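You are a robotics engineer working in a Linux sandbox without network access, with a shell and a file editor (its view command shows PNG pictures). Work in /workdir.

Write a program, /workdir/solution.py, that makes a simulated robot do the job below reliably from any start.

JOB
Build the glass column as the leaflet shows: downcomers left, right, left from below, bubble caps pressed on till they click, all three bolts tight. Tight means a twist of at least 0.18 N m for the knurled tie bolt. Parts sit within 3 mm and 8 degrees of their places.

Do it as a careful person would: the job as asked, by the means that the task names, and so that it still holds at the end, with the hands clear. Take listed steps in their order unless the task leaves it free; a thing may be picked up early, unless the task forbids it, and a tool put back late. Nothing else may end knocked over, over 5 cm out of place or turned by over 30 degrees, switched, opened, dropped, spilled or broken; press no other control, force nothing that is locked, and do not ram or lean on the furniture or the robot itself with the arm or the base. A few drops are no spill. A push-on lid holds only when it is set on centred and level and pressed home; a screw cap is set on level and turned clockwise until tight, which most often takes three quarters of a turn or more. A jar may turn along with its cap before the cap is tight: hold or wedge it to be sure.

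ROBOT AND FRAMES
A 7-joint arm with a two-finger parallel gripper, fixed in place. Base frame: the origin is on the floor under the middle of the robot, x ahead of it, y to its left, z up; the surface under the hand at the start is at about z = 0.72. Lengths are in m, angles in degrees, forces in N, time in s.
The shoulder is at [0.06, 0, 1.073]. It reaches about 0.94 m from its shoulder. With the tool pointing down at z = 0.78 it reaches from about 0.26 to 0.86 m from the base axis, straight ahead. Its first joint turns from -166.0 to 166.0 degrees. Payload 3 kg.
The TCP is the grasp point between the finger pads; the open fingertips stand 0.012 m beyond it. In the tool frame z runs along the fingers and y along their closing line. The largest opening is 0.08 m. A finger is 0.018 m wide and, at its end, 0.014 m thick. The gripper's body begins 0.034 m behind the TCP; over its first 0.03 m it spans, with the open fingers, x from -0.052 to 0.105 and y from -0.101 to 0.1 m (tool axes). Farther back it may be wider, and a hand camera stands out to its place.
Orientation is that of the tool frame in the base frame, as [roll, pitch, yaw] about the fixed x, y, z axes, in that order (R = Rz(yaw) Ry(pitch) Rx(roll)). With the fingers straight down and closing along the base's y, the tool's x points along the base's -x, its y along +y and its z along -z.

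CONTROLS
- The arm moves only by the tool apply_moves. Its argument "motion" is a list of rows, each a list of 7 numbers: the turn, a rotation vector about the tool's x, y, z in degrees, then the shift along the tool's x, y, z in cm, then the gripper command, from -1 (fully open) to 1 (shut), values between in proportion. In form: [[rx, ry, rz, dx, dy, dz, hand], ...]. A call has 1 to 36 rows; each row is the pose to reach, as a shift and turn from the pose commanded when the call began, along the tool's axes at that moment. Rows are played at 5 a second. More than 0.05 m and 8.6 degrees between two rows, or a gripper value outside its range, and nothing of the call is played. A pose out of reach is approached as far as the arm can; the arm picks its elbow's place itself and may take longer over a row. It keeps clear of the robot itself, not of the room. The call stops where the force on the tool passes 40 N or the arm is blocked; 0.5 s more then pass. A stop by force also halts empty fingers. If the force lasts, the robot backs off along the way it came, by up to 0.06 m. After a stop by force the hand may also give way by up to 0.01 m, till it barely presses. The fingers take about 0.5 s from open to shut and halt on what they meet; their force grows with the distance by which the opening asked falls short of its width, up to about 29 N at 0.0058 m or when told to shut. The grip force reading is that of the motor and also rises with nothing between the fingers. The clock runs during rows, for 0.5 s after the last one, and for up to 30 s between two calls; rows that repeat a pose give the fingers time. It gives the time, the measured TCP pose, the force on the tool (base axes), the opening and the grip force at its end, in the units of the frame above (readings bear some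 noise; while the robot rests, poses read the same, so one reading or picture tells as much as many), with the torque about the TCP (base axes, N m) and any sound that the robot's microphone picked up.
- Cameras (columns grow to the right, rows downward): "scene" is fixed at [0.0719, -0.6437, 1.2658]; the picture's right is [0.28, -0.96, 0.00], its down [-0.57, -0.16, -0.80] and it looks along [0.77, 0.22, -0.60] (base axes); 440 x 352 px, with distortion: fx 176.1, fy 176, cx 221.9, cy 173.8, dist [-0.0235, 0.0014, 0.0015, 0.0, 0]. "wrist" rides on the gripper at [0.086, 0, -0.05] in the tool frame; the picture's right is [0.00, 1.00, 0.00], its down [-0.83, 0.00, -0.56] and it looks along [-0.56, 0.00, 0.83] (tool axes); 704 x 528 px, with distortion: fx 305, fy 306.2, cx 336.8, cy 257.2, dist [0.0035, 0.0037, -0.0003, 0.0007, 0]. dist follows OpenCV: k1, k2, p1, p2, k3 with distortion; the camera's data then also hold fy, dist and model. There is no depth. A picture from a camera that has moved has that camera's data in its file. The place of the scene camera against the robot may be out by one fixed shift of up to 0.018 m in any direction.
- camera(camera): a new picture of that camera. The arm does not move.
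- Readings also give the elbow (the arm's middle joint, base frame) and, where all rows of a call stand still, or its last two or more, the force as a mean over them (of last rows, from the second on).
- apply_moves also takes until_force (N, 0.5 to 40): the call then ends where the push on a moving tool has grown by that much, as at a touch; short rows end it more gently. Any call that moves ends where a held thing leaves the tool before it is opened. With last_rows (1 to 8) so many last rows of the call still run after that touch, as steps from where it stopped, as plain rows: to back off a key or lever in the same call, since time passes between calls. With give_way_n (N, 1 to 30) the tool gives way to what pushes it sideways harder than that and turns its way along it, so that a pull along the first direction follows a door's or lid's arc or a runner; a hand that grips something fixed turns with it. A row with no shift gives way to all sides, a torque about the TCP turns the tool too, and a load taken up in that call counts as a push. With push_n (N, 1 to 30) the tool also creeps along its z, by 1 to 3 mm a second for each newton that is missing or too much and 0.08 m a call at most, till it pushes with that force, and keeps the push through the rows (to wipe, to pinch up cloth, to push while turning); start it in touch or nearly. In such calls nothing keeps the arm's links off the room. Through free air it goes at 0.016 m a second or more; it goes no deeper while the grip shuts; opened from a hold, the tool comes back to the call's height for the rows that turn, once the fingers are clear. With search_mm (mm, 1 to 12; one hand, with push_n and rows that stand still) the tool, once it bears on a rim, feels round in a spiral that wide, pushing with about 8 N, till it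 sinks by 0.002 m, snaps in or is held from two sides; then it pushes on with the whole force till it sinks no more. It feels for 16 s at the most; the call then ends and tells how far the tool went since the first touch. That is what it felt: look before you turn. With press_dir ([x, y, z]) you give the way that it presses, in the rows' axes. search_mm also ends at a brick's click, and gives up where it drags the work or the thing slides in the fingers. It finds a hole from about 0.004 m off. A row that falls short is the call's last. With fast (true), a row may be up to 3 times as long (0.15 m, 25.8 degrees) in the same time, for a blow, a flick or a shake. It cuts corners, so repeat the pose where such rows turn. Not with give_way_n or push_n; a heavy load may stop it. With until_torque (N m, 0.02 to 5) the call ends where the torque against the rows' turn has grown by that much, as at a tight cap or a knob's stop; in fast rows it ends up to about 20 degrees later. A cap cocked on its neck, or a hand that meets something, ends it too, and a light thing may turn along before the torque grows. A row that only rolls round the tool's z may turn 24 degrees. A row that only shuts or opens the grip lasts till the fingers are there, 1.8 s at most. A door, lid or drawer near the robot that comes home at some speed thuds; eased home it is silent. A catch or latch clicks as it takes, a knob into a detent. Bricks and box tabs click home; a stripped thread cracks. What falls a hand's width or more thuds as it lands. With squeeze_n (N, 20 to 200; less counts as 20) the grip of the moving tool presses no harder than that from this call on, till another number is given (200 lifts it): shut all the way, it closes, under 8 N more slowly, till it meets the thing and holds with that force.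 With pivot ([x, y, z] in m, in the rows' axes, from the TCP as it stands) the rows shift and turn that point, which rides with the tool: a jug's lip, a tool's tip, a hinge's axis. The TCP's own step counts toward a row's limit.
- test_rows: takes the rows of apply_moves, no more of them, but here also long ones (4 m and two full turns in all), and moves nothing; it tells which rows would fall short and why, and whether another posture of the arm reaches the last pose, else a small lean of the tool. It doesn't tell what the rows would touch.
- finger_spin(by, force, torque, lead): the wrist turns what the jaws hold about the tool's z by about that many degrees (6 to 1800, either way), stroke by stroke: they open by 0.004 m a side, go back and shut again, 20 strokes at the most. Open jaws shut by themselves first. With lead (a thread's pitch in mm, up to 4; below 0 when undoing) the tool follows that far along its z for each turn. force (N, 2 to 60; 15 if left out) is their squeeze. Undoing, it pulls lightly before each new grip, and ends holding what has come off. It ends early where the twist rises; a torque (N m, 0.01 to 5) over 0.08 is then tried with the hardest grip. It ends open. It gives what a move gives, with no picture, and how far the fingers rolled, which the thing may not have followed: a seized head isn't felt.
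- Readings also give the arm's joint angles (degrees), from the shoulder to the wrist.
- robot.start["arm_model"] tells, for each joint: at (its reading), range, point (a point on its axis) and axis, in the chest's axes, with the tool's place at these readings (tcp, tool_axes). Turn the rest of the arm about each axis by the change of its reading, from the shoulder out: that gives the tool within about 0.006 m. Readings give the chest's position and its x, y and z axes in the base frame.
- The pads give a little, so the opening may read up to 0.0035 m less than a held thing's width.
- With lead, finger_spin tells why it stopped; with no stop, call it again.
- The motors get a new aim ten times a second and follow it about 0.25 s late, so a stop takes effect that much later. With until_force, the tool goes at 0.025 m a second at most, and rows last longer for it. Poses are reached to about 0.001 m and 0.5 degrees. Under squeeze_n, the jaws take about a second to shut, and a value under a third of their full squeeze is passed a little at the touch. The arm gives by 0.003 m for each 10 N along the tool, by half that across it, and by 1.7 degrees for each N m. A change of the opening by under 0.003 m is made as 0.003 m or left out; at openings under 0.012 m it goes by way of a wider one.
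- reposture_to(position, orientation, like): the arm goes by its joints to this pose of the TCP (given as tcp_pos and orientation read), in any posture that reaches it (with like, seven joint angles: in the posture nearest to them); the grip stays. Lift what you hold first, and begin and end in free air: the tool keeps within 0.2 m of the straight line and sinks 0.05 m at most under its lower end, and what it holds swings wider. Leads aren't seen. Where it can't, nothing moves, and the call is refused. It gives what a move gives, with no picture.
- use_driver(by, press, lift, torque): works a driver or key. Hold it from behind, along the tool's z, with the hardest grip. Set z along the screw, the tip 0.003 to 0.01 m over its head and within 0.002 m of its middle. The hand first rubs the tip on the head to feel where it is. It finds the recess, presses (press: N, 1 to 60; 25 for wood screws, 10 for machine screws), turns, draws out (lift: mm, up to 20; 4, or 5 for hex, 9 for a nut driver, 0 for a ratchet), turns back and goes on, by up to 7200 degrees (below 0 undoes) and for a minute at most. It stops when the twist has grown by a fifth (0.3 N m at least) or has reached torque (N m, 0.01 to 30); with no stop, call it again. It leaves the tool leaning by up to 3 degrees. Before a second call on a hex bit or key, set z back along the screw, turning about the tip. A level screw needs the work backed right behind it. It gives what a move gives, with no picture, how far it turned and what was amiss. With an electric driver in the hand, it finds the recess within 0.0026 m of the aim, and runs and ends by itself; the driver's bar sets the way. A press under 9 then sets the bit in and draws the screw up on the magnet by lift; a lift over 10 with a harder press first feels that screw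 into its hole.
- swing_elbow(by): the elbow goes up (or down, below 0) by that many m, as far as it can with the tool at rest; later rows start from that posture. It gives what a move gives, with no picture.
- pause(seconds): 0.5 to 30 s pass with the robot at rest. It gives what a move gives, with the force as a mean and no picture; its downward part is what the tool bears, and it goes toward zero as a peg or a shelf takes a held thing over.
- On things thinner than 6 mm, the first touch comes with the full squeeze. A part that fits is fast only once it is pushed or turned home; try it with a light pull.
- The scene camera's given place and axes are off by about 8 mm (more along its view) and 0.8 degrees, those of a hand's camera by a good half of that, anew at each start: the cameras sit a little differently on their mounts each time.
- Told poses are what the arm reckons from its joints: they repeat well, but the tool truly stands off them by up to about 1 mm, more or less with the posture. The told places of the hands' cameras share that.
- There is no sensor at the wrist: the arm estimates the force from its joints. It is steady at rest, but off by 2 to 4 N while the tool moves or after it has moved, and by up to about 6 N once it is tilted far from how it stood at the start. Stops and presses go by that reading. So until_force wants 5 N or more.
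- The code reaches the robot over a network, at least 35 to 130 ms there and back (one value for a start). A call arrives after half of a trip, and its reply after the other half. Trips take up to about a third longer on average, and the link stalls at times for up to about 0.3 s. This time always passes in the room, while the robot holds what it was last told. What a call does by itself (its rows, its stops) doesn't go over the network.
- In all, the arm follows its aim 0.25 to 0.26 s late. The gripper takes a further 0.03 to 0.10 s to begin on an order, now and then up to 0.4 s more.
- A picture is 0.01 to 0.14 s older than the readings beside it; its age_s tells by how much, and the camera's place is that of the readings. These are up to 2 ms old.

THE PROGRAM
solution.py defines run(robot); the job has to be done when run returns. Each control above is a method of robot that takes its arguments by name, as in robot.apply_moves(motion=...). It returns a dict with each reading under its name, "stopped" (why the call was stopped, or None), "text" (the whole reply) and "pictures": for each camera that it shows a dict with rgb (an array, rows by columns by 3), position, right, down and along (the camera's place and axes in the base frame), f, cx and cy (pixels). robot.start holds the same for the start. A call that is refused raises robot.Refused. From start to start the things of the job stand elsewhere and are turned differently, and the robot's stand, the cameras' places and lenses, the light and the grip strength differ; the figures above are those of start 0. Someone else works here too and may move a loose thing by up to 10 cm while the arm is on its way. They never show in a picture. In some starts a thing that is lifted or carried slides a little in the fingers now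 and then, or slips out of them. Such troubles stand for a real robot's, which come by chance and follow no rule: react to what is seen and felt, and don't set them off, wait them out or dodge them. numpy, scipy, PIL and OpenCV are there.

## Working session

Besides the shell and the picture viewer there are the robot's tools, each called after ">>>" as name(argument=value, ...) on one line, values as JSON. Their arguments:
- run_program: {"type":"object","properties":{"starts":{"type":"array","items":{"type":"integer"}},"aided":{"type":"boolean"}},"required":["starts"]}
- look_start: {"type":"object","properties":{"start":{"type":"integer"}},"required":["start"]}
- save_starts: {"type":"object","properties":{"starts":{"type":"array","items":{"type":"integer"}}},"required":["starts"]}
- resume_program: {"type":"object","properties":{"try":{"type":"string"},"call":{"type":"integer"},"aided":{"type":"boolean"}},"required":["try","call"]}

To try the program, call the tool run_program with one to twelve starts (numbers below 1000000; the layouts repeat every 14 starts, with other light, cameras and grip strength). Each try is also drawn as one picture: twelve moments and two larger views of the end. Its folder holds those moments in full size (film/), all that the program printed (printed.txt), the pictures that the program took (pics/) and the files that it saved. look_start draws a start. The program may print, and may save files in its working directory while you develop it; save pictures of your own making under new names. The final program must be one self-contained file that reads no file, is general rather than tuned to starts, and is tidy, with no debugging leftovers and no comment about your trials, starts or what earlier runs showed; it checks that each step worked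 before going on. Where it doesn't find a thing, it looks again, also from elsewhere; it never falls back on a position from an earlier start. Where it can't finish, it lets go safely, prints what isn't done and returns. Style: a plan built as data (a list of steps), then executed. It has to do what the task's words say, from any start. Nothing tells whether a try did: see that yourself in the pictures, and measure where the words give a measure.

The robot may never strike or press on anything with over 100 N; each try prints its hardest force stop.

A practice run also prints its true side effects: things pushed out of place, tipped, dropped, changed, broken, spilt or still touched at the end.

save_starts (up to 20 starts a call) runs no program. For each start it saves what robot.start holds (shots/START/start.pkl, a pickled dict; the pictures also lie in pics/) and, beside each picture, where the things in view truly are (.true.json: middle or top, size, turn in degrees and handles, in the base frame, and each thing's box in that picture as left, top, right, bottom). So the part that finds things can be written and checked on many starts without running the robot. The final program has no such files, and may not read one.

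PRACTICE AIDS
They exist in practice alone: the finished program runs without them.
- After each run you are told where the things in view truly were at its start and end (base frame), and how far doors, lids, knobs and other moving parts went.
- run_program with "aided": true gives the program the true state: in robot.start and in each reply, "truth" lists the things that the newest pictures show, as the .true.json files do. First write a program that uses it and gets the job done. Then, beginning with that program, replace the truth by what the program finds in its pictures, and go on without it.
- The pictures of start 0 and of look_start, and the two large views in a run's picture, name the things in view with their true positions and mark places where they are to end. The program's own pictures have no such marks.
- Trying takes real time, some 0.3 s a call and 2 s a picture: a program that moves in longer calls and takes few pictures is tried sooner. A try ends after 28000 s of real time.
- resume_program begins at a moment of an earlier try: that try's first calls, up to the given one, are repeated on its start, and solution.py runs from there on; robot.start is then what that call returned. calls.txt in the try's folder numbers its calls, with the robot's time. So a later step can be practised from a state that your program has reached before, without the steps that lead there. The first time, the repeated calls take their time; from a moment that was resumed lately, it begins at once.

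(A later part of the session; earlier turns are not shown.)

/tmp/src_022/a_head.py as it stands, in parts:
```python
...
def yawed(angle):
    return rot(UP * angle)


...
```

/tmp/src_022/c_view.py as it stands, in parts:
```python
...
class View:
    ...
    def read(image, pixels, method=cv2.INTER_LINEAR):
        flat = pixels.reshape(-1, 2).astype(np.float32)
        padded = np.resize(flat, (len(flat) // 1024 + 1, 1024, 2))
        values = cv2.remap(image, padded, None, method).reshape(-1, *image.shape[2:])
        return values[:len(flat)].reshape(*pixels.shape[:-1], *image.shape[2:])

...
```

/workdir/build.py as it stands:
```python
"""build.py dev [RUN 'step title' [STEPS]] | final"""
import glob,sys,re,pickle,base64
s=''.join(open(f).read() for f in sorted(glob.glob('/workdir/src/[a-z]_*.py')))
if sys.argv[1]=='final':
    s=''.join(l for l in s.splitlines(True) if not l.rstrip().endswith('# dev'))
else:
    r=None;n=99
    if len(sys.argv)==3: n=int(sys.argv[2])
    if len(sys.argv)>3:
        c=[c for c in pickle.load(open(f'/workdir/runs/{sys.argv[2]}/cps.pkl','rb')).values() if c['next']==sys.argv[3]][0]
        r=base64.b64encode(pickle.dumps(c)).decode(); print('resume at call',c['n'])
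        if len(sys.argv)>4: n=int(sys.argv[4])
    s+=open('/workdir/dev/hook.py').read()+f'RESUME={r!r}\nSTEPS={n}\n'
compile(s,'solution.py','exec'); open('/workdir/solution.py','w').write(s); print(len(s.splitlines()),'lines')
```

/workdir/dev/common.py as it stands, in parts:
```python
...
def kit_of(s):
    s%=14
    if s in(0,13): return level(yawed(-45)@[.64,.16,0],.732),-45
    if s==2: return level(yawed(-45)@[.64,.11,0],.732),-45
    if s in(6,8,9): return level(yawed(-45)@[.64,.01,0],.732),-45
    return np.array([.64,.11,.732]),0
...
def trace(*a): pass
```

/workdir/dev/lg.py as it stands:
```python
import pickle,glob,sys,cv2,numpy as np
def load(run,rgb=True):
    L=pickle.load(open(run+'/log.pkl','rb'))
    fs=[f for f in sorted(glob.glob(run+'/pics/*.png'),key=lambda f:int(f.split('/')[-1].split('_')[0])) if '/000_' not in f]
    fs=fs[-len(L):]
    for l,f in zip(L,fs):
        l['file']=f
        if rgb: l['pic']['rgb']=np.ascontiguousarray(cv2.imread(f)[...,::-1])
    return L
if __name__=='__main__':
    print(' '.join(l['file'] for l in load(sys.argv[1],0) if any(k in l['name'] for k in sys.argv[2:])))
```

```bash
cd /workdir; cat src/g_job*
```

```text
# ---------------------------------------------------------------- the job

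STOCK = {FLANGE: 1, PLATE: 3, BOLT: 3, GLASS: 4, THERMOMETER: 1, DOWNCOMER: 3, CAP: 3}
CALIBRATION_VIEWS = [  # (x, y, z) from the foot, heading, lean
    ((0.02, 0, 0.1), 0, 0), ((0, -0.02, 0.1), -80, 0), ((0, 0.02, 0.1), 90, 0), ((0, 0.02, 0.1), 90, -25)]
SURVEY_VIEWS = ([((0.04, y, 0.25), 160, -15) for y in (0.0, -0.28, 0.3)]
                + [((-0.04, y, 0.24), 0, -15) for y in (0.36, 0.18, 0.0, -0.16, -0.32)]
                + [((0.07, y, 0.28), 0, 0) for y in (-0.33, -0.2)])
PITCH = 0.001
FREE_TURN, FULL_TURN = 2080, 2180  # degrees that a bolt turns with its knob clear of the flange, and in all
TWIST = 0.26  # N m
EARLY = 0.007  # a part that was picked up lying is let go this far above its seat
NUDGES = [(0, 0), (0, 0), (1.3, 0), (-1.3, 0)]  # mm along the tool's x and y


@dataclass(frozen=True)
class Seat:
    """Where a part belongs: on which other, where on that (mm), how far it goes in (mm), how it is turned."""
    name: str
    shape: Shape
    on: str
    offset: tuple
    depth: float
    yaw: float = 0.0


class Builder:
    def __init__(self, robot):
        self.arm, self.board = Arm(robot), None
        self.built, self.loose, self.turned = {}, [], Counter()
        self.held, self.taken_from = None, None  # the part in the tool's frame; where it was, and the tool's pose there
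        self.surveys, self.in_doubt = 0, False

    # ---- looking

    def things(self, but=None):
        return [thing for thing in [*self.built.values(), *self.loose] if thing is not but]

    def room(self, but=None):
        return Room(self.arm, self.board, self.things(but))

    def viewpoint(self, frame, place, heading, lean):
        pose = Pose(np.array(place), attitude(heading, lean)).carried_by(frame)
        while self.arm.stretch(pose) > 0.97:
            pose = pose.shifted(0.01 * unit(level(self.arm.shoulder - pose.at)))
        return pose

    def look_from(self, *viewpoint):
        self.arm.go(self.viewpoint(*viewpoint))
        return self.arm.look()

    def find_board(self):
        arm = self.arm
        foot, height = find_foot(arm.look()), max(arm.aim.at[2], TABLE + 0.33)
        for heading in (0, -40, 40, -75, 75):
            if not foot:
                arm.go(Pose(level(arm.shoulder + 0.45 * toward(heading), height), attitude(heading)))
                foot = find_foot(arm.look())
        if foot:
            arm.go(Pose(level(foot.point(x=-0.05), height), attitude(foot.yaw)))
            arm.raise_elbow()
            overview = self.look_from(foot, (-0.02, 0, 0.2), 0, 0)
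            foot = find_foot(overview)
        if not foot:
            raise Trouble("the foot is nowhere to be seen")
        arm.mount, foot = calibrate([overview] + [self.look_from(foot, *view) for view in CALIBRATION_VIEWS], foot)
        trace("mount", arm.mount, foot)  # dev
        if foot.score < 0.6:
            raise Trouble("the views of the foot don't agree")
        self.board, self.built = Board(foot), {"foot": foot}

    def follow_foot(self, views):
        """If the kit has been pushed, moves what is known of it along."""
        foot = self.built["foot"]
        seen = locate(views_of(views, foot.top, 5), foot, [5, 5, 0, 0, 0, 2], 25, others=self.things(foot))
        trace("foot", seen, (seen.at - foot.at) * 1000, seen.yaw - foot.yaw)  # dev
        if seen.score > FOOT.evident and norm(seen.at - foot.at) > 0.002:
            self.board = Board(self.board.frame.seen_from(foot).carried_by(seen))
            self.built = {name: thing.seen_from(foot).carried_by(seen) for name, thing in self.built.items()}

    def take_stock(self, views):
        """Lists the loose parts. Tells whether all are there."""
        built = [replace(thing, shape=plain(FOOT)) if thing.shape is FOOT else thing for thing in self.built.values()]
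        self.loose = [thing for thing in self.loose if self.board.lift(thing) > LOW]
        for shape, count in STOCK.items():
            count -= sum(thing.shape is shape for thing in self.things())
            if count:
                self.loose += find(views, self.board, shape, count, built + self.loose)
        trace("survey", len(self.loose), *self.loose)  # dev
        return len(self.things()) > sum(STOCK.values())

    def survey(self):
        """Looks the whole board over, and again from elsewhere if a part is missing."""
        views = []
        self.travel(self.viewpoint(self.board.frame, *SURVEY_VIEWS[0]))
        self.arm.opening = WIDE
        for _ in range(2):
            frame = self.board.frame.shifted(0.04 * min(self.surveys, 1) * toward(137 * self.surveys))
            self.surveys += 1
            views += [self.look_from(frame, *view) for view in SURVEY_VIEWS]
            self.follow_foot(views)
            if self.take_stock(views):
                break
        self.in_doubt = False

    def bolt_holes(self):
        return [holder.at for holder in self.board.holders_of[BOLT]] + [self.built["foot"].point(x, y, 0.014) for x, y, _ in LOBES * MM]

    def measure(self, views, thing):
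        """A thing's pose from close views."""
        others, shape = self.board.holders + self.things(thing), thing.shape
        guess = replace(thing, shape=plain(shape)) if shape.period == 360 else thing
        fitted = max(locate(views, guess, [2, 2, 2, 2, 2, 2], pivot=guess.handle, others=others), recognise(views, guess, others),
                     key=lambda fitted: fitted.score)
        if shape.period == 360:
            fitted = best_turn(views, replace(fitted, shape=shape), 1, others)
        holes = [hole for hole in self.bolt_holes() if shape is BOLT and norm(level(hole - fitted.top)) < 0.008]
        settled = fitted.pointed(fitted.top - holes[0]) if holes else None
        settled = (settled or fitted).settled(shape.upright) or settled
        lean = 0 if settled else 3
        return locate(views, settled or fitted, [2, 2, 2, lean, lean, 3], pivot=fitted.handle, others=others)

    def examine(self, thing, grasp):
        """Looks closely at a loose thing, ending above the pose to grasp it; returns it as it is now."""
        self.arm.opening = max(open_for(thing.shape), 0.04)
        near = grasp.raised(0.035)
        self.travel(self.room(thing).second_view(near, self.arm.opening))
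        views = [self.arm.look()]
        self.arm.go(near)
        seen = self.measure(views + [self.arm.look()], thing)
        trace("examined", seen)  # dev
        self.loose.remove(thing)
        if seen.score < 0.4:
            raise Trouble(f"the {thing.shape.name} is no longer where it was")
        self.loose.append(seen)
        return seen

    def inspect(self, thing):
        """Looks at a thing under the hand from two sides and returns it as it is now."""
        self.arm.opening = max(self.arm.opening, 0.04)
        view = self.arm.look()
        self.arm.go(self.room().second_view(self.arm.aim, self.arm.opening))
        return self.measure([self.arm.look(), view], thing)

    # ---- handling

    def travel(self, pose):
        self.arm.go(*self.room().route(self.arm.aim, pose, max(self.arm.opening, self.arm.width), self.held))

    def holds(self):
        return self.held is not None and abs(self.arm.width + 0.001 - self.held.shape.grip[0] * MM) < 0.003

    def take(self, thing, grasp):
        arm = self.arm
        arm.opening = open_for(thing.shape)
        arm.go(*self.room(thing).route(arm.aim, grasp.raised(0.03), arm.width))
        if not arm.feel(grasp, 0.005):
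            raise Trouble(f"the fingers met something above the {thing.shape.name}")
        self.loose.remove(thing)
        held = thing.seen_from(Pose(arm.pose.at, grasp.axes))
        self.held, self.taken_from = replace(held, at=held.at * [1, 0, 1]), (thing, grasp)
        arm.grip(SHUT)
        if not self.holds():
            raise Trouble(f"the fingers did not close on the {thing.shape.name}")
        arm.go(arm.aim.raised(0.05 if thing.shape is BOLT else 0.025), step=0.012)
        self.check_hold()

    def check_hold(self):
        """Looks at how the part sits in the fingers now."""
        if not self.holds():
            raise Trouble(f"the {self.held.shape.name} has left the fingers")
        view = self.arm.look()
        thing = self.held.carried_by(view.pose)
        kept, *slid = (locate([view], thing.raised(-drop * MM), [0.1, 0.1, 0.3, 0, 0, 0]) for drop in np.arange(0, 10, 1.2))
        slid = max(slid, key=lambda thing: thing.score)
        trace("in hand", kept, slid)  # dev
        if slid.score > kept.score + 0.1:
            self.held = thing.raised(slid.at[2] - thing.at[2]).seen_from(view.pose)

    def pose_for(self, goal, like):
        """The tool's pose, close to a given one, that brings the held part to a goal."""
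        pose = like.turned(turn_onto(self.held.carried_by(like).axes[:, 2], goal.axes[:, 2]), like.at)
        return pose.shifted(goal.at - self.held.carried_by(pose).at)

    def insert(self, goal, like, depth, slack):
        """Lowers the held part by depth into its place, to within slack; where it meets a rim, it tries beside."""
        arm, out = self.arm, UP if goal.tilt > 10 else goal.axes[:, 2]
        self.travel(self.pose_for(goal, like).shifted(out * (depth + 0.015)))
        for nudge in NUDGES:
            self.check_hold()
            home = self.pose_for(goal.shifted(like.axes @ [*nudge, 0] * MM), like)
            arm.come_down(home.shifted(out * (depth + 0.005)), self.held.at)
            unloaded = arm.force
            trace("lined up", (self.held.carried_by(arm.pose).at - goal.point(z=depth)) * 1000)  # dev
            if depth < 0.03 or (arm.feel(home.shifted(out * (depth - 0.008))) and arm.feel(home.shifted(out * 0.006), 0.02)):
                arm.feel(home.raised(-0.001))
            short = arm.pose.at[2] - home.at[2]
            trace("lowered", (arm.pose.at - home.at) * 1000, arm.force - unloaded)  # dev
            arm.relax(unloaded)
            if short < slack and self.holds():
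                return
            arm.go(home.shifted(out * (depth + 0.015)), step=0.015)
        raise Trouble(f"the {goal.shape.name} does not go into its place")

    def press(self, cap):
        """Pushes on top of a cap with the fingertips, harder and harder until it has clicked."""
        arm = self.arm
        room, poses = self.room(), [Pose(cap.top + 0.012 * UP, attitude(angle)) for angle in range(0, 360, 15)]
        start = min(poses, key=lambda pose: room.cost(pose, SHUT) + abs(arm.roll(pose) - arm.roll(arm.aim)) / 500)
        arm.opening = SHUT
        self.travel(start.raised(0.018))
        arm.feel(start.raised(-0.001))
        trace("touched", (arm.pose.at - start.at) * 1000, arm.force, arm.heard)  # dev
        way = -UP - 0.2 * unit(level(start.at - arm.shoulder))  # the arm yields outward as it pushes
        for depth in np.arange(0.003, 0.011, 0.0015):
            if -0.002 < arm.pose.at[2] - start.at[2] < 0.005 and (depth < 0.007 or not arm.heard_click()):
                arm.play(arm.between(arm.aim, start.shifted(way * depth), 0.0015))
                trace("pressed", (arm.pose.at - start.at) * 1000, arm.force, arm.heard)  # dev
        there = arm.pose.at[2] - start.at[2] > -0.002
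        arm.go(start.raised(0.002), step=0.004)
        arm.go(start.raised(0.03))
        if not arm.heard_click():
            self.loose += [cap] * bool(there)
            raise Trouble("the cap has not clicked" if there else "the cap is not on its riser")

    def release(self):
        shape, self.held = self.held.shape, None
        self.arm.grip(open_for(shape))
        self.arm.go(self.arm.aim.raised(0.035), step=0.015)

    def set_down(self, place, like):
        self.insert(place, like, 0.045 if place.shape is BOLT else 0.016, 0.004)
        self.loose.append(self.held.carried_by(self.arm.pose))
        self.release()

    def way(self, thing, goal):
        """Where a thing goes next, and the tool's poses to take it and put it there; None if the hand can't get at it.

        A thing that lies awkwardly is first laid down in the open.
        """
        room, places = self.room(thing), [goal]
        if thing.fallen:
            goal = goal.raised(EARLY)
            places = chain([goal], (place for place in room.free_places(thing) if room.transfer(place, goal)))
        for place in places:
            if poses := room.transfer(thing, place):
                trace("way", room.least, *poses)  # dev
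                return place, *poses
        return None

    def fetch(self, goal):
        """Takes the handiest part for a goal. Returns where to let go of it, and the tool's pose there."""
        if self.in_doubt:
            self.survey()
        for _ in range(4):
            things = sorted((thing for thing in self.loose if thing.shape is goal.shape), key=lambda thing: norm(level(thing.at - goal.at)))
            if not things:
                raise Trouble(f"no {goal.shape.name} is to be seen")
            thing, way = next(((thing, way) for thing in things if (way := self.way(thing, goal))), (None, None))
            if not way:
                break
            thing = self.examine(thing, way[1])
            if way := self.way(thing, goal):
                place, grasp, like = way
                self.take(thing, grasp)
                if not place.fallen:
                    return place, like
                self.set_down(place, like)
        raise Trouble(f"the hand can't get at the {goal.shape.name}")

    def recover(self):
        """Frees the hand after a trouble: a part that it still holds goes back where it was."""
        self.in_doubt = True
        for action in (lambda: self.holds() and self.set_down(*self.taken_from), lambda: self.held and self.release()):
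            try:
                action()
            except (Trouble, self.arm.robot.Refused) as trouble:
                print(f"  {trouble}")

    # ---- the steps

    def goal(self, seat):
        foot, under = self.built["foot"], self.built[seat.on]
        at = under.at + yawed(under.yaw) @ seat.offset * MM
        if seat.shape in (GLASS, PLATE, FLANGE):
            astray = level(at - foot.at)
            at = at - unit(astray) * min(norm(astray), 0.0005)
        if seat.shape is BOLT:
            tip = foot.point(*np.array(seat.offset[:2]) * MM, 0.014)
            return Thing(BOLT, tip, turn_onto(UP, at - tip))
        return Thing(seat.shape, at, yawed(foot.yaw + seat.yaw if seat.shape.period else under.yaw))

    def fit(self, seat):
        arm, goal = self.arm, self.goal(seat)
        place, like = self.fetch(goal)
        arm.heard, slack = "", 0.005 if seat.shape in (CAP, DOWNCOMER, THERMOMETER) else 0.0018
        try:
            self.insert(place, like, seat.depth * MM - norm(place.at - goal.at), slack)
        except Trouble as trouble:
            if self.holds() or norm(level(arm.pose.at - goal.at)) > 0.06:
                raise
            print(f"  {trouble}")
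        let_go = self.held.carried_by(arm.pose)
        self.release()
        if seat.shape is CAP:
            self.press(goal)
            self.built[seat.name] = goal
            return
        astray = norm(let_go.at - goal.at) > 0.003
        if astray:
            self.travel(Pose(goal.top + 0.04 * UP, attitude(self.built["foot"].yaw)))
        seen = self.inspect(goal)
        trace("placed", seen, (seen.at - goal.at) * 1000, wrap(seen.yaw - goal.yaw))  # dev
        if seen.score < 0.4 or seen.middle[2] < goal.middle[2] - 0.008:
            raise Trouble(f"the {seat.shape.name} is not to be seen in its place")
        if norm(seen.middle - goal.middle) > 0.003 or seen.tilt > 5 or abs(wrap(seen.yaw - goal.yaw, seat.shape.period or 1)) > 5:
            self.loose.append(seen)
            raise Trouble(f"the {seat.shape.name} does not sit as it should")
        self.built[seat.name] = replace(goal, at=level(let_go.at, seen.at[2])) if seat.shape is GLASS and not astray else seen

    def stroke(self, name, angle, pace):
        """Turns the fingers clockwise on a bolt's knob, by pace degrees a row. Tells whether they met the twist of a tight bolt."""
        arm, bolt = self.arm, self.built[name]
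        knob = bolt.top - UP * PITCH * min(self.turned[name], FULL_TURN) / 360
        start = Pose(knob + 0.002 * UP, attitude(bearing(bolt.at - arm.shoulder) + 45 + angle / 2))
        arm.opening = open_for(BOLT)
        if norm(arm.aim.at - start.at) > 0.005:
            self.travel(start.raised(0.025))
            if not arm.feel(start, 0.005):
                raise Trouble(f"the fingers met something above {name}")
        else:
            arm.play(arm.between(arm.aim, start, turn=23) + [start], fast=True)
        arm.grip(SHUT, squeeze_n=35)
        if abs(arm.width - 0.025) > 0.003:
            arm.grip(open_for(BOLT))
            raise Trouble(f"the fingers did not close on {name}")
        end = start.spun(angle).raised(-PITCH * angle / 360)
        tight = not arm.play(arm.between(arm.aim, end, turn=pace) + [end], fast=pace > 8, until_torque=TWIST)
        self.turned[name] += arm.roll(start) - arm.roll(arm.pose)
        trace("stroke", name, self.turned[name], tight, arm.force, arm.heard)  # dev
        if tight and self.turned[name] > FREE_TURN:  # on, until the fingers slip
            arm.play(arm.between(arm.aim, arm.aim.spun(20), turn=7))
        arm.grip(open_for(BOLT))
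        return tight

    def run_down(self, name):
        """Screws a bolt in until its knob is just clear of the flange."""
        for _ in range(16):
            if self.turned[name] < FREE_TURN - 20:
                angle = min(FREE_TURN - self.turned[name], 262)
                self.stroke(name, angle, max(float(angle) / 11.5, 8))
        self.arm.go(self.arm.aim.raised(0.035))
        bolt, sunk = self.built[name], PITCH * self.turned[name] / 360
        seen = self.inspect(bolt.raised(-sunk))
        trace("run down", seen, (seen.top - bolt.raised(-sunk).top) * 1000)  # dev
        if bolt.top[2] - seen.top[2] < sunk - 0.002:
            self.turned[name] = (bolt.top[2] - seen.top[2] + 0.001) / PITCH * 360
            raise Trouble(f"{name} has not gone down as far as it was turned")

    def tighten(self, names):
        """Tightens the bolts in turn, a little at a time so that the flange stays level, until each has stayed tight."""
        stops = Counter()
        for _ in range(20):
            stops.update(name for name in names if self.stroke(name, 45, 6))
            self.arm.look()  # dev
            trace("round", *[self.built[name] for name in names], self.built["flange"])  # dev
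            if all(stops[name] >= 4 for name in names):
                break
        else:
            raise Trouble("the bolts do not get tight")
        flange = self.built["flange"]
        self.travel(replace(self.arm.aim, at=flange.top + 0.035 * UP))
        self.built["flange"] = self.inspect(flange)
        trace("flange", self.built["flange"])  # dev


def make_plan():
    """The leaflet's steps as (what it is, the builder's method, its arguments)."""
    seats, under, offset = [], "foot", (0, 0, 20)
    for tier, side in enumerate((90, -90, 90), 1):
        seats += [Seat(f"glass {tier}", GLASS, under, offset, 5),
                  Seat(f"plate {tier}", PLATE, f"glass {tier}", (0, 0, 29), 5, side),
                  Seat(f"downcomer {tier}", DOWNCOMER, f"plate {tier}", (DOWNCOMER_OFFSET, 0, -8), 16),
                  Seat(f"cap {tier}", CAP, f"plate {tier}", (0, 0, 8), 14)]
        under, offset = f"plate {tier}", (0, 0, 8)
    bolts = [Seat(f"bolt {k}", BOLT, "flange", (x, y, 10), 156) for k, (x, y, _) in enumerate(LOBES, 1)]
    seats += [Seat("glass 4", GLASS, under, offset, 5), Seat("flange", FLANGE, "glass 4", (0, 0, 29), 5), *bolts]
    thermometer = Seat("thermometer", THERMOMETER, "flange", (0, 0, 17), 19, 123)
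    return [("find the foot", Builder.find_board, ()),
            ("find the parts", Builder.survey, ()),
            *[(f"fit {seat.name}", Builder.fit, (seat,)) for seat in seats],
            *[(f"screw {bolt.name} in", Builder.run_down, (bolt.name,)) for bolt in bolts],
            ("tighten the bolts", Builder.tighten, ([bolt.name for bolt in bolts],)),
            ("fit the thermometer", Builder.fit, (thermometer,))]


def attempt(builder, step, tries=5):
    """Does a step, afresh after each trouble. Tells whether it worked."""
    title, method, arguments = step
    for _ in range(tries):
        print(title)
        try:
            method(builder, *arguments)
            return True
        except (Trouble, builder.arm.robot.Refused) as trouble:
            print(f"  {trouble}")
            builder.recover()
    return False


def run(robot):
    robot = Spy(robot)  # dev
    builder, plan = Builder(robot), make_plan()
    plan = resumed(builder, plan)  # dev
    while plan and attempt(builder, plan[0]):
        plan.pop(0)
        checkpoint(builder, plan)  # dev
    builder.arm.play(builder.arm.between(builder.arm.aim, builder.arm.aim.raised(0.08)))
    print("not done: " + ", ".join(title for title, _, _ in plan) if plan else "the column is built")
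```

```bash
cd /workdir; cat dev/hook.py dev/drop.py dev/common.py dev/tr.py dev/t_mc.py dev/turn.py dev/ed.py
```

```text
# ================= development aids
import pickle, base64, time
np.set_printoptions(suppress=True,precision=2,linewidth=250)
_K={'stopped','text','time_s','tcp_pos','orientation','wrist_force','moment','width','finger_force','joint angles','elbow','chest position','chest axes','pictures','truth',"joints allow a turn about the tool's z of",'mean force','arm_model','stops so far'}
class Spy:
    def __init__(s,r):
        global SPY; SPY=s; s.r=r; s.Refused=r.Refused; s.log=[]; s.n=0; s.moves=[]; s.off=np.zeros(3); s.cps={}
        s.start=r.start if 'tcp_pos' in r.start else r.pause(seconds=.5); s.n+='tcp_pos' not in r.start
        s.o=s.start; s.truth=r.start.get('truth') or []; s.b=None
    def apply_moves(s,**k):
        s.n+=1; o=s.o=s.r.apply_moves(**k)
        s.moves.append((s.n,k,{a:b for a,b in o.items() if a not in('pictures','truth','text')}))
        x={a:b for a,b in o.items() if a not in _K and not a.startswith('stopped in')}
        if (o['stopped'] and 'asked' not in o['stopped']) or (x and x!={'heard':'snap'}): print('   ! call',s.n,o['stopped'],x,o['tcp_pos'],o['wrist_force'],o['width'])
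        return o
    def camera(s,**k):
        s.n+=1; o=s.r.camera(**k); s.truth=o.get('truth') or []; h=s.b and s.b.held
        s.log.append(dict(name='%d'%s.n,n=s.n,pic={a:b for a,b in o['pictures']['wrist'].items() if a!='rgb'},truth=s.truth,o={a:b for a,b in s.o.items() if a not in('pictures','truth')},mount=s.b and s.b.arm.mount,lens=s.b.arm.lens,held=h and _pack(h),off=s.off))
        pickle.dump(s.log,open('log.pkl','wb')); return o
    def __getattr__(s,n):
        def f(**k):
            s.n+=1; o=s.o=getattr(s.r,n)(**k); print('    .',s.n,'0s',n,k,o.get('joint angles'),o.get('elbow'),{a:b for a,b in o.items() if a not in _K}); return o
        return f
def _fmt(x):
    if isinstance(x,Thing):
        t='%s%s s%d t%.1f'%(x.shape.name[:4],(x.at*1000).round(1).tolist(),x.score*100,x.tilt)
        c=x.middle+(x.axes[:,0]*{'flange':.013,'foot':.005}.get(x.shape.name,0))-SPY.off
        T=[q for q in SPY.truth if x.shape.name in q['name']]
        if T:
            q=min(T,key=lambda q:norm(c-q['centre'])); t+=' err%s T%d'%(((c-q['centre'])*1000).round(1).tolist(),q['tilt'])
            if x.shape.period or x.shape is BOLT: t+=' y%.0f/%.0f'%(x.yaw,q['yaw'])
        return t.replace(', ',',')+';'
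    if isinstance(x,Pose): return 'h%.0f l%.0f'%(wrap(bearing(x.axes[:,1])-90),np.degrees(np.arcsin(-x.axes[2,0])))
    return '%.2f'%x if isinstance(x,float) else str(x)
def trace(*a):
    if a[0]=='mount':
        SPY.off=min((a[2].at-level(p,.732) for p in [[.64,.11]]+[yawed(-45)@[.64,y,0] for y in(.16,.11,.01)]),key=norm); a+=(SPY.off*1000,)
    if SPY.log: SPY.log[-1]['name']+=' '+a[0]
    print('    .',SPY.n,'%.0fs'%SPY.o['time_s'],*map(_fmt,a))
def _pack(t): return (t.shape.name,t.at,t.axes,t.score)
def _unpack(p): return Thing(globals()[p[0].upper()],*p[1:])
def checkpoint(b,plan):
    extra={k:v for k,v in vars(b).items() if k not in('arm','board','built','loose','held','taken_from')}
    SPY.cps[SPY.n]=dict(n=SPY.n,left=len(plan),next=plan and plan[0][0],mount=b.arm.mount,lens=b.arm.lens,off=SPY.off,opening=b.arm.opening,board=_pack(b.board.frame),built={k:_pack(t) for k,t in b.built.items()},loose=[_pack(t) for t in b.loose],extra=extra)
    pickle.dump(SPY.cps,open('cps.pkl','wb')); pickle.dump(SPY.moves,open('moves.pkl','wb')); pickle.dump(SPY.log,open('log.pkl','wb'))
def resumed(b,plan):
    SPY.b=b
    if RESUME:
        c=pickle.loads(base64.b64decode(RESUME)); SPY.n+=c['n']; SPY.off=c['off']
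        b.arm.mount=c['mount']; b.arm.lens=c['lens']; b.arm.opening=c['opening']; b.board=Board(_unpack(c['board'])); b.built={k:_unpack(t) for k,t in c['built'].items()}; b.loose=[_unpack(t) for t in c['loose']]; vars(b).update(c['extra'])
        plan=plan[-c['left']:]
    return plan[:STEPS]
_run=run
def run(robot):
    import sys,traceback
    out=sys.stdout; sys.stdout=open('trace.txt','w',buffering=1)
    try: _run(robot)
    except Exception: traceback.print_exc(file=sys.stdout)
    finally:
        sys.stdout.close(); sys.stdout=out; pickle.dump(SPY.moves,open('moves.pkl','wb'))
        L=open('trace.txt').read().splitlines()
        print(' |'.join([l[1:100] for l in L[:-1] if l.startswith('  ') and l.strip() and not l.startswith('    .') and not 'call' in l][-24:]+[L[-1][:40]]))

# ---- drop test
_take=Builder.take; _done=set()
def _dropping(self,thing,grasp):
    _take(self,thing,grasp); arm=self.arm; k=len(self.built)
    rng=np.random.default_rng(int(abs(arm.mount[0])*1e4)+k)
    if k in _done or rng.uniform()>DROP.get(thing.shape.name,0): _done.add(k); return
    _done.add(k); h=rng.uniform(*HEIGHT); p=grasp.raised(h).shifted(toward(rng.uniform(0,360))*rng.uniform(*SIDE)*(thing.shape is not BOLT))
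    arm.go(p.turned(rot(toward(rng.uniform(0,360))*TILT),p.at),step=.015); arm.grip(arm.width+.008); arm.play([arm.aim]*4); arm.grip(SHUT); arm.look()
    T=sorted((q for q in SPY.truth if thing.shape.name in q['name']),key=lambda q:norm(thing.middle-q['centre']))
    print('  DROP %s h%.0f'%(thing.shape.name[:5],h*1000),T and '%.0fmm T%d'%(norm(thing.middle-T[0]['centre'])*1000,T[0]['tilt']))
    raise Trouble('')
Builder.take=_dropping
import glob,pickle,os,sys,json
import numpy as np
for f in sorted(glob.glob('/workdir/src/[a-y]_*.py')): exec(compile(open(f).read(),f,'exec'))
from lg import load
from vis import save
np.set_printoptions(suppress=True,precision=2,linewidth=200)
LENS=np.array([.086,0,-.05])
def mkview(l,m=np.zeros(6)):
    o=l['o']; v=View(l['pic'],LENS if l.get('lens') is None else l['lens'],m,Pose(np.array(o['tcp_pos']),Rotation.from_euler('xyz',o['orientation'],degrees=True).as_matrix()),o['width']); v.tcp,v.tool=v.pose.at,v.pose.axes; v.l=l; return v
def kit_of(s):
    s%=14
    if s in(0,13): return level(yawed(-45)@[.64,.16,0],.732),-45
    if s==2: return level(yawed(-45)@[.64,.11,0],.732),-45
    if s in(6,8,9): return level(yawed(-45)@[.64,.01,0],.732),-45
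    return np.array([.64,.11,.732]),0
def startno(r): return int(r.rstrip('/').split('start')[-1])
def overlay(v,things,size=400,pad=1.25,others=(),label=''):
    uv=[];cu=[]
    for t in things:
        P,T,O,C=outline(t,v,others); uv.append(v.project(t.at+P@t.axes.T)); cu.append(C)
    uv=np.vstack(uv); cu=np.concatenate(cu)
    if len(uv)==0: return np.zeros((size,size,3),np.uint8)
    c=(uv.min(0)+uv.max(0))/2; h=max(22,(uv.max(0)-uv.min(0)).max()/2*pad); s=size/2/h
    M=np.array([[-s,0,size/2+s*c[0]],[0,-s,size/2+s*c[1]]])
    im=cv2.warpAffine(v.picture['rgb'],M,(size,size),flags=cv2.INTER_CUBIC)
    for p,k in zip(uv@M[:,:2].T+M[:,2],cu): cv2.circle(im,(int(p[0]*16),int(p[1]*16)),20,[(0,255,0),(0,80,255),(255,255,0),(255,0,0),(0,255,255)][k],-1,cv2.LINE_AA,4)
    cv2.putText(im,label,(3,14),0,.45,(255,0,255)); return im
def grid(ims,cols):
    ims=ims+[ims[0]*0]*(-len(ims)%cols)
    return np.vstack([np.hstack(ims[i:i+cols]) for i in range(0,len(ims),cols)])
def builder_at(run,title):
    class R: pass
    r=R(); r.start=pickle.load(open('/workdir/shots/0/start.pkl','rb')); b=Builder(r)
    c=[c for c in pickle.load(open(f'/workdir/runs/{run}/cps.pkl','rb')).values() if c['next']==title][0]
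    U=lambda p:Thing(globals()[p[0].upper()],*p[1:])
    b.arm.mount=c['mount']; b.arm.lens=c['lens']; b.board=Board(U(c['board'])); b.built={k:U(t) for k,t in c['built'].items()}; b.loose=[U(t) for t in c['loose']]; vars(b).update(c['extra']); return b
def hl(x,yaw=0): return 'none' if x is None else 'h%.0f l%.0f'%(wrap(bearing(x.axes[:,1])-90-yaw),np.degrees(np.arcsin(-x.axes[2,0])))
def trace(*a): pass
"""tr.py RUN [from to] [grep]: compact trace"""
import sys,re
a,b=(int(sys.argv[2]),int(sys.argv[3])) if len(sys.argv)>3 else (0,1e9); n=0
for l in open(f'/workdir/runs/{sys.argv[1]}/trace.txt'):
    m=re.match(r' +(?:\.|! call) (\d+)',l)
    if m: n=int(m[1])
    if not a<=n<=b or (len(sys.argv)>4 and not re.search(sys.argv[4],l)): continue
    l=re.sub(r'(\b(?!err)[a-z]{3,4})\[[^\]]*\]',r'\1',l); l=re.sub(r'^ +\. (\d+) \d+s',r'\1',l).replace(' t0.0','').replace(' T0','').replace('err','')
    print(re.sub(' +',' ',l.rstrip())[:230])
from common import *
import time
run,step,name,lying,R,N=sys.argv[1:7]; sh=globals()[name]; rng=np.random.default_rng(1); out=[]; t0=time.time()
b=builder_at(run,step); seat=[a[0] for t,m,a in make_plan() if t==step][0]; goal=b.goal(seat); L=list(b.loose)
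for k in range(int(N)):
    own=[t for t in L if t.shape is sh]; t=own[rng.integers(len(own))]; b.loose=[x for x in L if x is not t]; room=b.room(); tree=cKDTree(room.tops[:,:2])
    while True:
        n=Thing(sh,t.at+toward(rng.uniform(0,360))*rng.uniform(.015,float(R)),yawed(rng.uniform(0,360))@rot([0,sh.lying*int(lying),0])); n=n.raised(-b.board.lift(n))
        u=b.board.frame.local(n.skin)
        if tree.query(n.skin[:,:2])[0].min()>.004 and tree.query(n.middle[:2])[0]>sh.radius and not((u[:,0]>-.07)&(u[:,0]<.08)&(abs(u[:,1])<.085)).any() and norm(level(n.at-b.arm.shoulder))<.885 and all(norm(level(n.middle-x.middle))>x.shape.extent for x in b.loose) and not (u[:,0].max()>.2 and u[:,1].max()>.08): break
    b.loose.append(n); w=b.way(n,goal); u=b.board.frame.local(n.middle)*1000
    out.append('NONE(%d,%d)'%(u[0],u[1]) if not w else ('relay ' if w[0].fallen else '')+hl(w[1]).split()[1]+('>'+hl(w[2],b.board.frame.yaw) if int(lying) else ''))
print(step,' '.join(out),'%.0fs'%(time.time()-t0))
"""true total turn of each bolt after each tightening round"""
import sys,glob,re
for f in sorted(glob.glob(f'/workdir/runs/{sys.argv[1]}*/trace.txt')):
    s=open(f).read(); y0=[int(x) for x in re.findall(r'placed bolt.*? y-?\d+/(-?\d+)',s)][-3:]
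    R=[[int(x) for x in re.findall(r' y-?\d+/(-?\d+)',l)] for l in re.findall(r' round .*',s)]
    if R: print(f[-17:-10],' | '.join(' '.join('%d'%((y0[k]-r[k]-2000)%360) for r in R if len(r)>=3) for k in range(3)))
import glob
def sub(f,a,b):
    f=glob.glob(f'/workdir/src/{f}_*.py')[0] if len(f)==1 else f
    s=open(f).read(); assert s.count(a)==1,(f,s.count(a),a[:60]); open(f,'w').write(s.replace(a,b))
def span(f,a,z,b):
    """replace from a up to (not including) z"""
    f=glob.glob(f'/workdir/src/{f}_*.py')[0] if len(f)==1 else f
    s=open(f).read(); assert s.count(a)==1,(f,s.count(a),a[:60]); i=s.index(a); j=s.index(z,i+1) if z else len(s); open(f,'w').write(s[:i]+b+s[j:])
```

```bash
cd /workdir/dev; python turn.py 023; python turn.py 022 | head -4; for r in 73 76; do echo == $r; python tr.py 023_start$r | tail -22 | cut -c1-200; done
```

```text
start70 124 168 182 182 183 183 | 125 181 187 187 187 187 | 125 163 179 179 180 180
start74 125 167 167 173 174 174 | 120 182 168 169 169 170 | 105 167 167 173 174 174
start77 121 185 186 186 186 | 127 169 179 179 180 | 107 144 165 174 175
start79 124 184 187 187 187 | 116 137 160 164 174 | 137 173 177 178 178
start82 123 146 174 175 175 175 175 | 124 165 172 172 172 173 173 | 105 150 167 170 171 171 172
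start40 125 170 174 169 169 | 127 165 164 183 184 | 124 162 162 162 162
start41 125 170 174 174 174 | 98 139 143 167 164 | 124 148 168 165 164
start43 123 155 170 178 192 194 | 123 155 170 178 192 194 | 123 155 170 178 192 194
start48 124 149 161 163 | 121 163 177 177 | 125 152 153 158
== 73
468 foot foot s84; [ 0.35 -0.19 0. ] 0.07
468 survey 8 flan s93 [-0.2,0.2,0.4] y-0/-90; bolt s80 [-0.3,-85.3,0.4] y-0/-90; bolt s80 [0.3,-0.2,0.2] y-0/-90; bolt s75 [0.4,-0.1,0.2] y-0/-90; glas s95 [0.4,-0.2,-0.0]; ther s63 [-0.1,0.1,0.8] y72
 the hand can't get at the downcomer
fit downcomer 3
491 foot foot s82 [-0.2,-0.1,0.5] y-0/-90; [-0.23 -0.08 0. ] 0.11
491 survey 7 flan s93 [-0.3,-0.2,0.0] y-0/-90; bolt s82 [-0.2,-0.1,0.2] y-0/-90; bolt s78 [0.4,-0.0,-0.1] y-0/-90; bolt s70 [0.7,0.4,-0.3] y-0/-90; glas s94 [0.5,-0.1,-0.2]; ther s69 [0.5,0.4,0.4] y72
513 foot foot s85; [ 0.01 -0.17 0. ] 0.03
513 survey 8 flan s94 [-0.1,0.0,0.2] y-0/-90; bolt s82 [-0.2,-0.1,0.2] y-0/-90; bolt s78 [0.4,-0.2,-0.3] y-0/-90; bolt s75 [0.6,0.3,-0.3] y-0/-90; glas s95 [0.3,-0.1,-0.3]; ther s71 [0.7,0.5,0.2] y71/
 the hand can't get at the downcomer
fit downcomer 3
536 foot foot s81; [ 0.41 -0.13 0. ] 0.09
536 survey 7 flan s93 [0.1,-0.1,-0.6] y-0/-90; bolt s83 [-0.1,-85.3,0.2] y-0/-90; bolt s78 [0.4,-0.2,-0.2] y-0/-90; bolt s73 [0.9,0.5,-0.5] y-0/-90; glas s94 [0.5,-0.2,0.0]; ther s71 [0.5,0.6,-0.8] y7
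558 foot foot s80 [0.2,0.0,0.5] y-0/-90; [0.2 0.01 0. ] 0.06
558 survey 8 flan s93 [0.1,-0.1,-0.4] y-0/-90; bolt s84 [-0.3,-0.4,0.9] y-0/-90; bolt s73 [0.5,0.1,-0.2] y-0/-90; bolt s69 [0.3,-0.4,-0.0] y-0/-90; glas s95 [0.3,-0.2,-0.1]; ther s71 [-0.0,0.1,0.3] y7
 the hand can't get at the downcomer
fit downcomer 3
581 foot foot s87; [ 0.35 -0.11 0. ] 0.03
581 survey 7 flan s95 [-0.1,-0.1,-0.4] y-0/-90; bolt s84 [-0.6,-85.6,1.2] y-0/-90; bolt s74 [0.9,0.3,-0.1] y-0/-90; bolt s73 [0.6,-0.3,-0.3] y-0/-90; glas s94 [0.2,-0.4,0.4]; ther s66 [1.0,0.7,-0.9] y
603 foot foot s85; [-0.04 0. 0. ] 0.04
603 survey 8 flan s94 [-0.0,-0.2,0.5] y-0/-90; bolt s81 [-0.1,-0.3,0.1] y-0/-90; bolt s73 [0.4,-0.4,-0.5] y-0/-90; bolt s59 [0.1,-0.0,-0.0] y-0/-90; glas s94 [0.4,-0.2,-0.1]; ther s68 [0.6,0.5,-0.4] y
 the hand can't get at the downcomer
not done: fit downcomer 3, fit cap 3, fit glass 4, fit flange, fit bolt 1, fit bolt 2, fit bolt 3, screw bolt 1 in, screw bolt 2 in, screw bolt 3 in, tighten the bolts, fit the thermometer
== 76
562 foot foot s82; [ 0.18 -0.3 0. ] 0.07
562 survey 7 flan s84 [-5.1,21.7,0.4] y75/-135; bolt s82 [-59.9,-60.0,1.1] y0/-135; bolt s76 [0.4,0.0,0.8] y-0/-135; bolt s74 [0.5,-0.0,0.6] y-0/-135; glas s94 [0.5,-0.3,-0.6]; ther s68 [0.9,0.2,1.3] 
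584 foot foot s83; [ 0.25 -0.02 0. ] 0.11
584 survey 8 flan s91 [-4.7,21.7,-0.1] y75/-135; bolt s85 [0.6,0.3,0.7] y0/-135; bolt s74 [1.0,-0.0,0.2] y-0/-135; bolt s67 [1.1,0.6,0.3] y-0/-135; glas s94 [0.5,-0.2,-0.4]; ther s71 [1.0,-0.0,0.7] y-
 the hand can't get at the downcomer
fit downcomer 3
607 foot foot s83; [ 0.2 -0.07 0. ] 0.11
607 survey 7 flan s85 [-4.9,21.7,-0.7] y75/-135; bolt s80 [0.7,0.3,0.5] y-0/-135; bolt s77 [1.0,0.4,0.4] y-0/-135; bolt s77 [-59.7,-59.6,0.5] y-0/-135; glas s93 [0.5,-0.1,-0.4]; ther s73 [0.9,0.4,0.9]
629 foot foot s81; [ 0.56 -0.08 0. ] 0.08
629 survey 8 flan s94 [-4.8,21.5,-0.3] y75/-135; bolt s80 [-59.5,-60.0,0.5] y-0/-135; bolt s78 [1.0,0.3,0.3] y-0/-135; bolt s68 [0.7,0.0,0.5] y-0/-135; glas s94 [0.4,-0.0,-0.6]; ther s74 [0.9,-0.0,0.3
 the hand can't get at the downcomer
fit downcomer 3
652 foot foot s85; [ 0.11 -0.23 0. ] 0.10
652 survey 7 flan s81 [-5.1,21.6,-0.6] y75/-135; bolt s81 [0.6,-0.0,0.2] y-0/-135; bolt s76 [0.4,0.1,0.2] y-0/-135; bolt s72 [0.7,0.2,0.5] y-0/-135; glas s92 [0.6,0.0,-0.6]; ther s66 [0.7,-0.2,0.8] y-
674 foot foot s87; [ 0.21 -0.19 0. ] 0.07
674 survey 8 flan s90 [-4.9,21.6,0.2] y75/-135; bolt s81 [0.6,-0.0,0.2] y-0/-135; bolt s80 [-59.5,-59.8,0.6] y0/-135; bolt s73 [1.0,0.2,0.4] y0/-135; glas s94 [0.4,-0.1,-0.7]; ther s66 [0.7,-0.2,0.8] 
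 the hand can't get at the downcomer
fit downcomer 3
697 foot foot s78; [ 0.15 -0.26 0. ] 0.08
697 survey 8 flan s93 [-5.2,21.4,0.1] y75/-135; bolt s82 [0.1,0.2,1.0] y-0/-135; bolt s76 [0.6,-0.1,0.7] y-0/-135; bolt s64 [1.0,0.1,0.3] y-0/-135; glas s89 [0.7,0.0,-0.7]; ther s63 [0.9,-0.0,0.3] y-1
 the hand can't get at the downcomer
not done: fit downcomer 3, fit cap 3, fit glass 4, fit flange, fit bolt 1, fit bolt 2, fit bolt 3, screw bolt 1 in, screw bolt 2 in, screw bolt 3 in, tighten the bolts, fit the thermometer
```

```bash
cd /workdir; python build.py final; python -m pyflakes solution.py 2>&1 | head; ls runs/023_start73 runs/023_start73/film | head -40
```

```text
1275 lines
python3.13: No module named pyflakes
runs/023_start73:
calls.txt
cps.pkl
film
film.png
log.pkl
moves.pkl
pics
printed.txt
solution.py
trace.txt

runs/023_start73/film:
00_0s.png
01_28s.png
02_85s.png
03_113s.png
04_180s.png
05_254s.png
06_318s.png
07_470s.png
08_645s.png
09_797s.png
10_1171s.png
11_1287s.png
```

```bash
cd /workdir/dev; python - <<'E'
from common import *
import re
for r in (73,76,71,77):
    run=f'023_start{r}'
    s=open(f'/workdir/runs/{run}/trace.txt').read()
    print(r,re.findall(r'DROP.*',s))
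    l=[x for x in s.splitlines() if ' survey ' in x][-1]
    print('   ',re.findall(r'(?:down|ther|cap)\[.*?;',l))
    L=pickle.load(open(f'/workdir/runs/{run}/log.pkl','rb'))
    k,y=kit_of(r)
    for q in L[-1]['truth']:
        if q['tilt']>10: print('   ',q['name'],((np.array(q['centre'])-k)@yawed(y)*1000).round(1),q['tilt'],q['yaw'],q.get('size'))
E
```

```text
73 ['DROP downc h39 15mm T90', 'DROP cap h63 6mm T19']
    ['ther[709.8,-114.8,731.6] s68 t0.0 err[0.6,0.5,-0.4] T0 y71/-138;', 'down[612.2,-77.8,738.4] s65 t90.0 err[-41.5,-161.1,-87.5] T0;', 'cap[655.2,-150.1,730.7] s54 t0.0 err[0.0,0.2,-1.3] T0;']
76 ['DROP plate h47 1mm T0', 'DROP downc h45 11mm T23', 'DROP cap h37 1mm T0', 'DROP glass h60 2mm T0', 'DROP downc h26 57mm T90', 'DROP plate h57 1mm T0']
    ['ther[504.8,-608.6,732.2] s63 t0.0 err[0.9,-0.0,0.3] T0 y-123/27;', 'down[213.4,-568.8,734.8] s66 t90.0 err[-218.6,-110.8,-91.1] T0;', 'cap[282.3,-621.5,731.9] s67 t0.0 err[0.4,0.0,-0.0] T0;']
71 ['DROP glass h32 2mm T0', 'DROP plate h43 3mm T6', 'DROP downc h26 2mm T0', 'DROP cap h45 27mm T145']
    ['ther[811.2,43.8,734.7] s65 t0.0 err[-0.9,0.9,1.3] T0 y122/-88;', 'down[595.3,-149.2,736.4] s93 t0.0 err[-47.7,-242.1,-75.0] T0;', 'cap[737.6,-176.1,734.4] s61 t0.0 err[-0.4,0.9,1.0] T0;', 'cap[613.5,-85.2,740.7] s48 t0.0 err[-124.5,91.8,7.3] T0;']
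    bubble cap [ -26. -195.   41.] 180 -28.0 [0.02, 0.02, 0.018]
77 ['DROP glass h51 0mm T0', 'DROP plate h46 0mm T0', 'DROP downc h57 0mm T0', 'DROP cap h30 0mm T0', 'DROP glass h68 1mm T0', 'DROP plate h42 1mm T0', 'DROP downc h37 47mm T90', 'DROP cap h57 0mm T0', 'DROP glass h55 3mm T0', 'DROP downc h35 1mm T90', 'DROP flang h66 9mm T13', 'DROP bolt h61 2mm T1', 'DROP bolt h37 1mm T0', 'DROP therm h62 34mm T91']
    []
    dial thermometer [193.   0.   9.] 91 -95.0 [0.042, 0.042, 0.038]
```

```bash
cd /workdir/dev; cat t_sv.py; cat lg.py vis.py pc.py | head -60
```

```text
"""t_sv.py RUN... : offline survey (first one of each run)"""
from common import *
import common, time
def survey_views(r,k=0):
    L=load('../runs/'+r,0); i=[i for i,l in enumerate(L) if 'survey' in l['name']][k]; S=L[i-9:i+1]
    for l in S: l['pic']['rgb']=np.ascontiguousarray(cv2.imread(l['file'])[...,::-1])
    T={}
    for l in L[max(i-9,0):i+1]:
        for t in l['truth']: T[(t['name'],tuple(np.round(t['centre'],2)))]=t
    return [mkview(l,l['mount']) for l in S],list(T.values()),S[-1]['off']
if __name__=='__main__':
  for r in sys.argv[1:]:
    V,T,off=survey_views(r); b=builder_at(r,'find the parts'); B=b.board; foot=B.frame; known=[replace(foot,shape=plain(FOOT))]; t0=time.time(); out=[]
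    T+=[dict(name='bolt',centre=h.at-off+UP*.089) for h in B.holders_of[BOLT]]
    D=[]; s0=common.standing_at; t0_=common.tilted_at
    def s1(*a,**k): D.append(s0(*a,**k)); return D[-1]
    def t1(*a,**k): D.append(t0_(*a,**k)); return D[-1]
    common.standing_at,common.tilted_at=s1,t1
    for sh,n in STOCK.items():
        D.clear(); F=common.find(V,B,sh,n,known); known+=F
        def err(f): return min(norm(np.array(t['centre'])+off-f.middle-(sh is FLANGE)*toward(foot.yaw)*.013) for t in T if sh.name in t['name'])*1000
        out.append(sh.name[:3]+' '+' '.join('%d'%(f.score*100)+('/%.0f'%err(f) if err(f)>3.5 else '') for f in F)+('' if len(F)==n else ' MISS')+' x%d'%max([0]+[d.score*100 for d in D if err(d)>8]))
    common.standing_at,common.tilted_at=s0,t0_
    print(r[-3:],' | '.join(out),'%.0fs'%(time.time()-t0),flush=True)
import pickle,glob,sys,cv2,numpy as np
def load(run,rgb=True):
    L=pickle.load(open(run+'/log.pkl','rb'))
    fs=[f for f in sorted(glob.glob(run+'/pics/*.png'),key=lambda f:int(f.split('/')[-1].split('_')[0])) if '/000_' not in f]
    fs=fs[-len(L):]
    for l,f in zip(L,fs):
        l['file']=f
        if rgb: l['pic']['rgb']=np.ascontiguousarray(cv2.imread(f)[...,::-1])
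    return L
if __name__=='__main__':
    print(' '.join(l['file'] for l in load(sys.argv[1],0) if any(k in l['name'] for k in sys.argv[2:])))
import numpy as np, cv2, pickle
from scipy.spatial.transform import Rotation as Rot
def camof(p):
    R=np.array([p['right'],p['down'],p['along']]).T
    u,_,v=np.linalg.svd(R); return np.array(p['position'],float),u@v
def proj(p,X,pose=None):
    c,R=pose or camof(p)
    q=(np.asarray(X)-c)@R; x,y=q[...,0]/q[...,2],q[...,1]/q[...,2]
    k1,k2,p1,p2,k3=p['dist']; r=x*x+y*y; g=1+r*(k1+r*(k2+r*k3))
    return np.stack([p['f']*(x*g+2*p1*x*y+p2*(r+2*x*x))+p['cx'],p['fy']*(y*g+p1*(r+2*y*y)+2*p2*x*y)+p['cy']],-1)
def rect(p,o,ex,ey,xr,yr,res,pose=None,grid=None):
    xs=np.arange(xr[0],xr[1],res); ys=np.arange(yr[0],yr[1],res)
    X=np.array(o)+xs[None,:,None]*np.array(ex)+ys[:,None,None]*np.array(ey)
    uv=proj(p,X,pose).astype(np.float32)
    im=cv2.remap(p['rgb'],uv[...,0],uv[...,1],cv2.INTER_CUBIC)
    if grid:
        ov=im.copy()
        for g in np.arange(np.ceil(xr[0]/grid)*grid,xr[1],grid):
            i=int(round((g-xr[0])/res)); cv2.line(ov,(i,0),(i,9999),(255,0,0),1); cv2.putText(im,'%d'%round(g*1000),(i+1,10),0,.33,(255,255,0))
        for g in np.arange(np.ceil(yr[0]/grid)*grid,yr[1],grid):
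            i=int(round((g-yr[0])/res)); cv2.line(ov,(0,i),(9999,i),(255,0,0),1); cv2.putText(im,'%d'%round(g*1000),(1,i-1),0,.33,(255,255,0))
        im=cv2.addWeighted(im,.7,ov,.3,0)
    return im
def save(f,im): cv2.imwrite(f,np.ascontiguousarray(im[...,::-1]))
def toolof(o): return np.array(o['tcp_pos']),Rot.from_euler('xyz',o['orientation'],degrees=True).as_matrix()
"""pc.py RUN size n[:dz_mm:half_px] ... crops around the TCP of the pictures of those calls"""
from common import *
ims=[]; size=int(sys.argv[1])
for a in sys.argv[2:]:
    if 'start' in a: L=load('../runs/'+a,0); continue
    n,dz,h=(list(map(float,a.split(':')))+[30,120])[:3] if ':' in a else (int(a),30,120)
    l=[l for l in L if l['n']<=n][-1]; l['pic']['rgb']=np.ascontiguousarray(cv2.imread(l['file'])[...,::-1]); v=mkview(l,l['mount'])
    c=v.project(v.tcp-UP*dz*MM) if h<260 else np.array([352,264]); s=size/2/h
    M=np.array([[-s,0,size/2+s*c[0]],[0,-s,size/2+s*c[1]]]); im=cv2.warpAffine(v.picture['rgb'],M,(size,size),flags=cv2.INTER_CUBIC)
    if l['held']:
        t=Thing(globals()[l['held'][0].upper()],*l['held'][1:]).carried_by(v.pose)
        for p in v.project(t.at+outline(t,v)[0][::2]@t.axes.T)@M[:,:2].T+M[:,2]: cv2.circle(im,(int(p[0]*16),int(p[1]*16)),14,(0,255,0),-1,cv2.LINE_AA,4)
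    cv2.putText(im,l['name'][:24],(3,14),0,.45,(255,0,255)); ims.append(im)
save('/tmp/o.png',grid(ims,min(len(ims),1440//size)))
```

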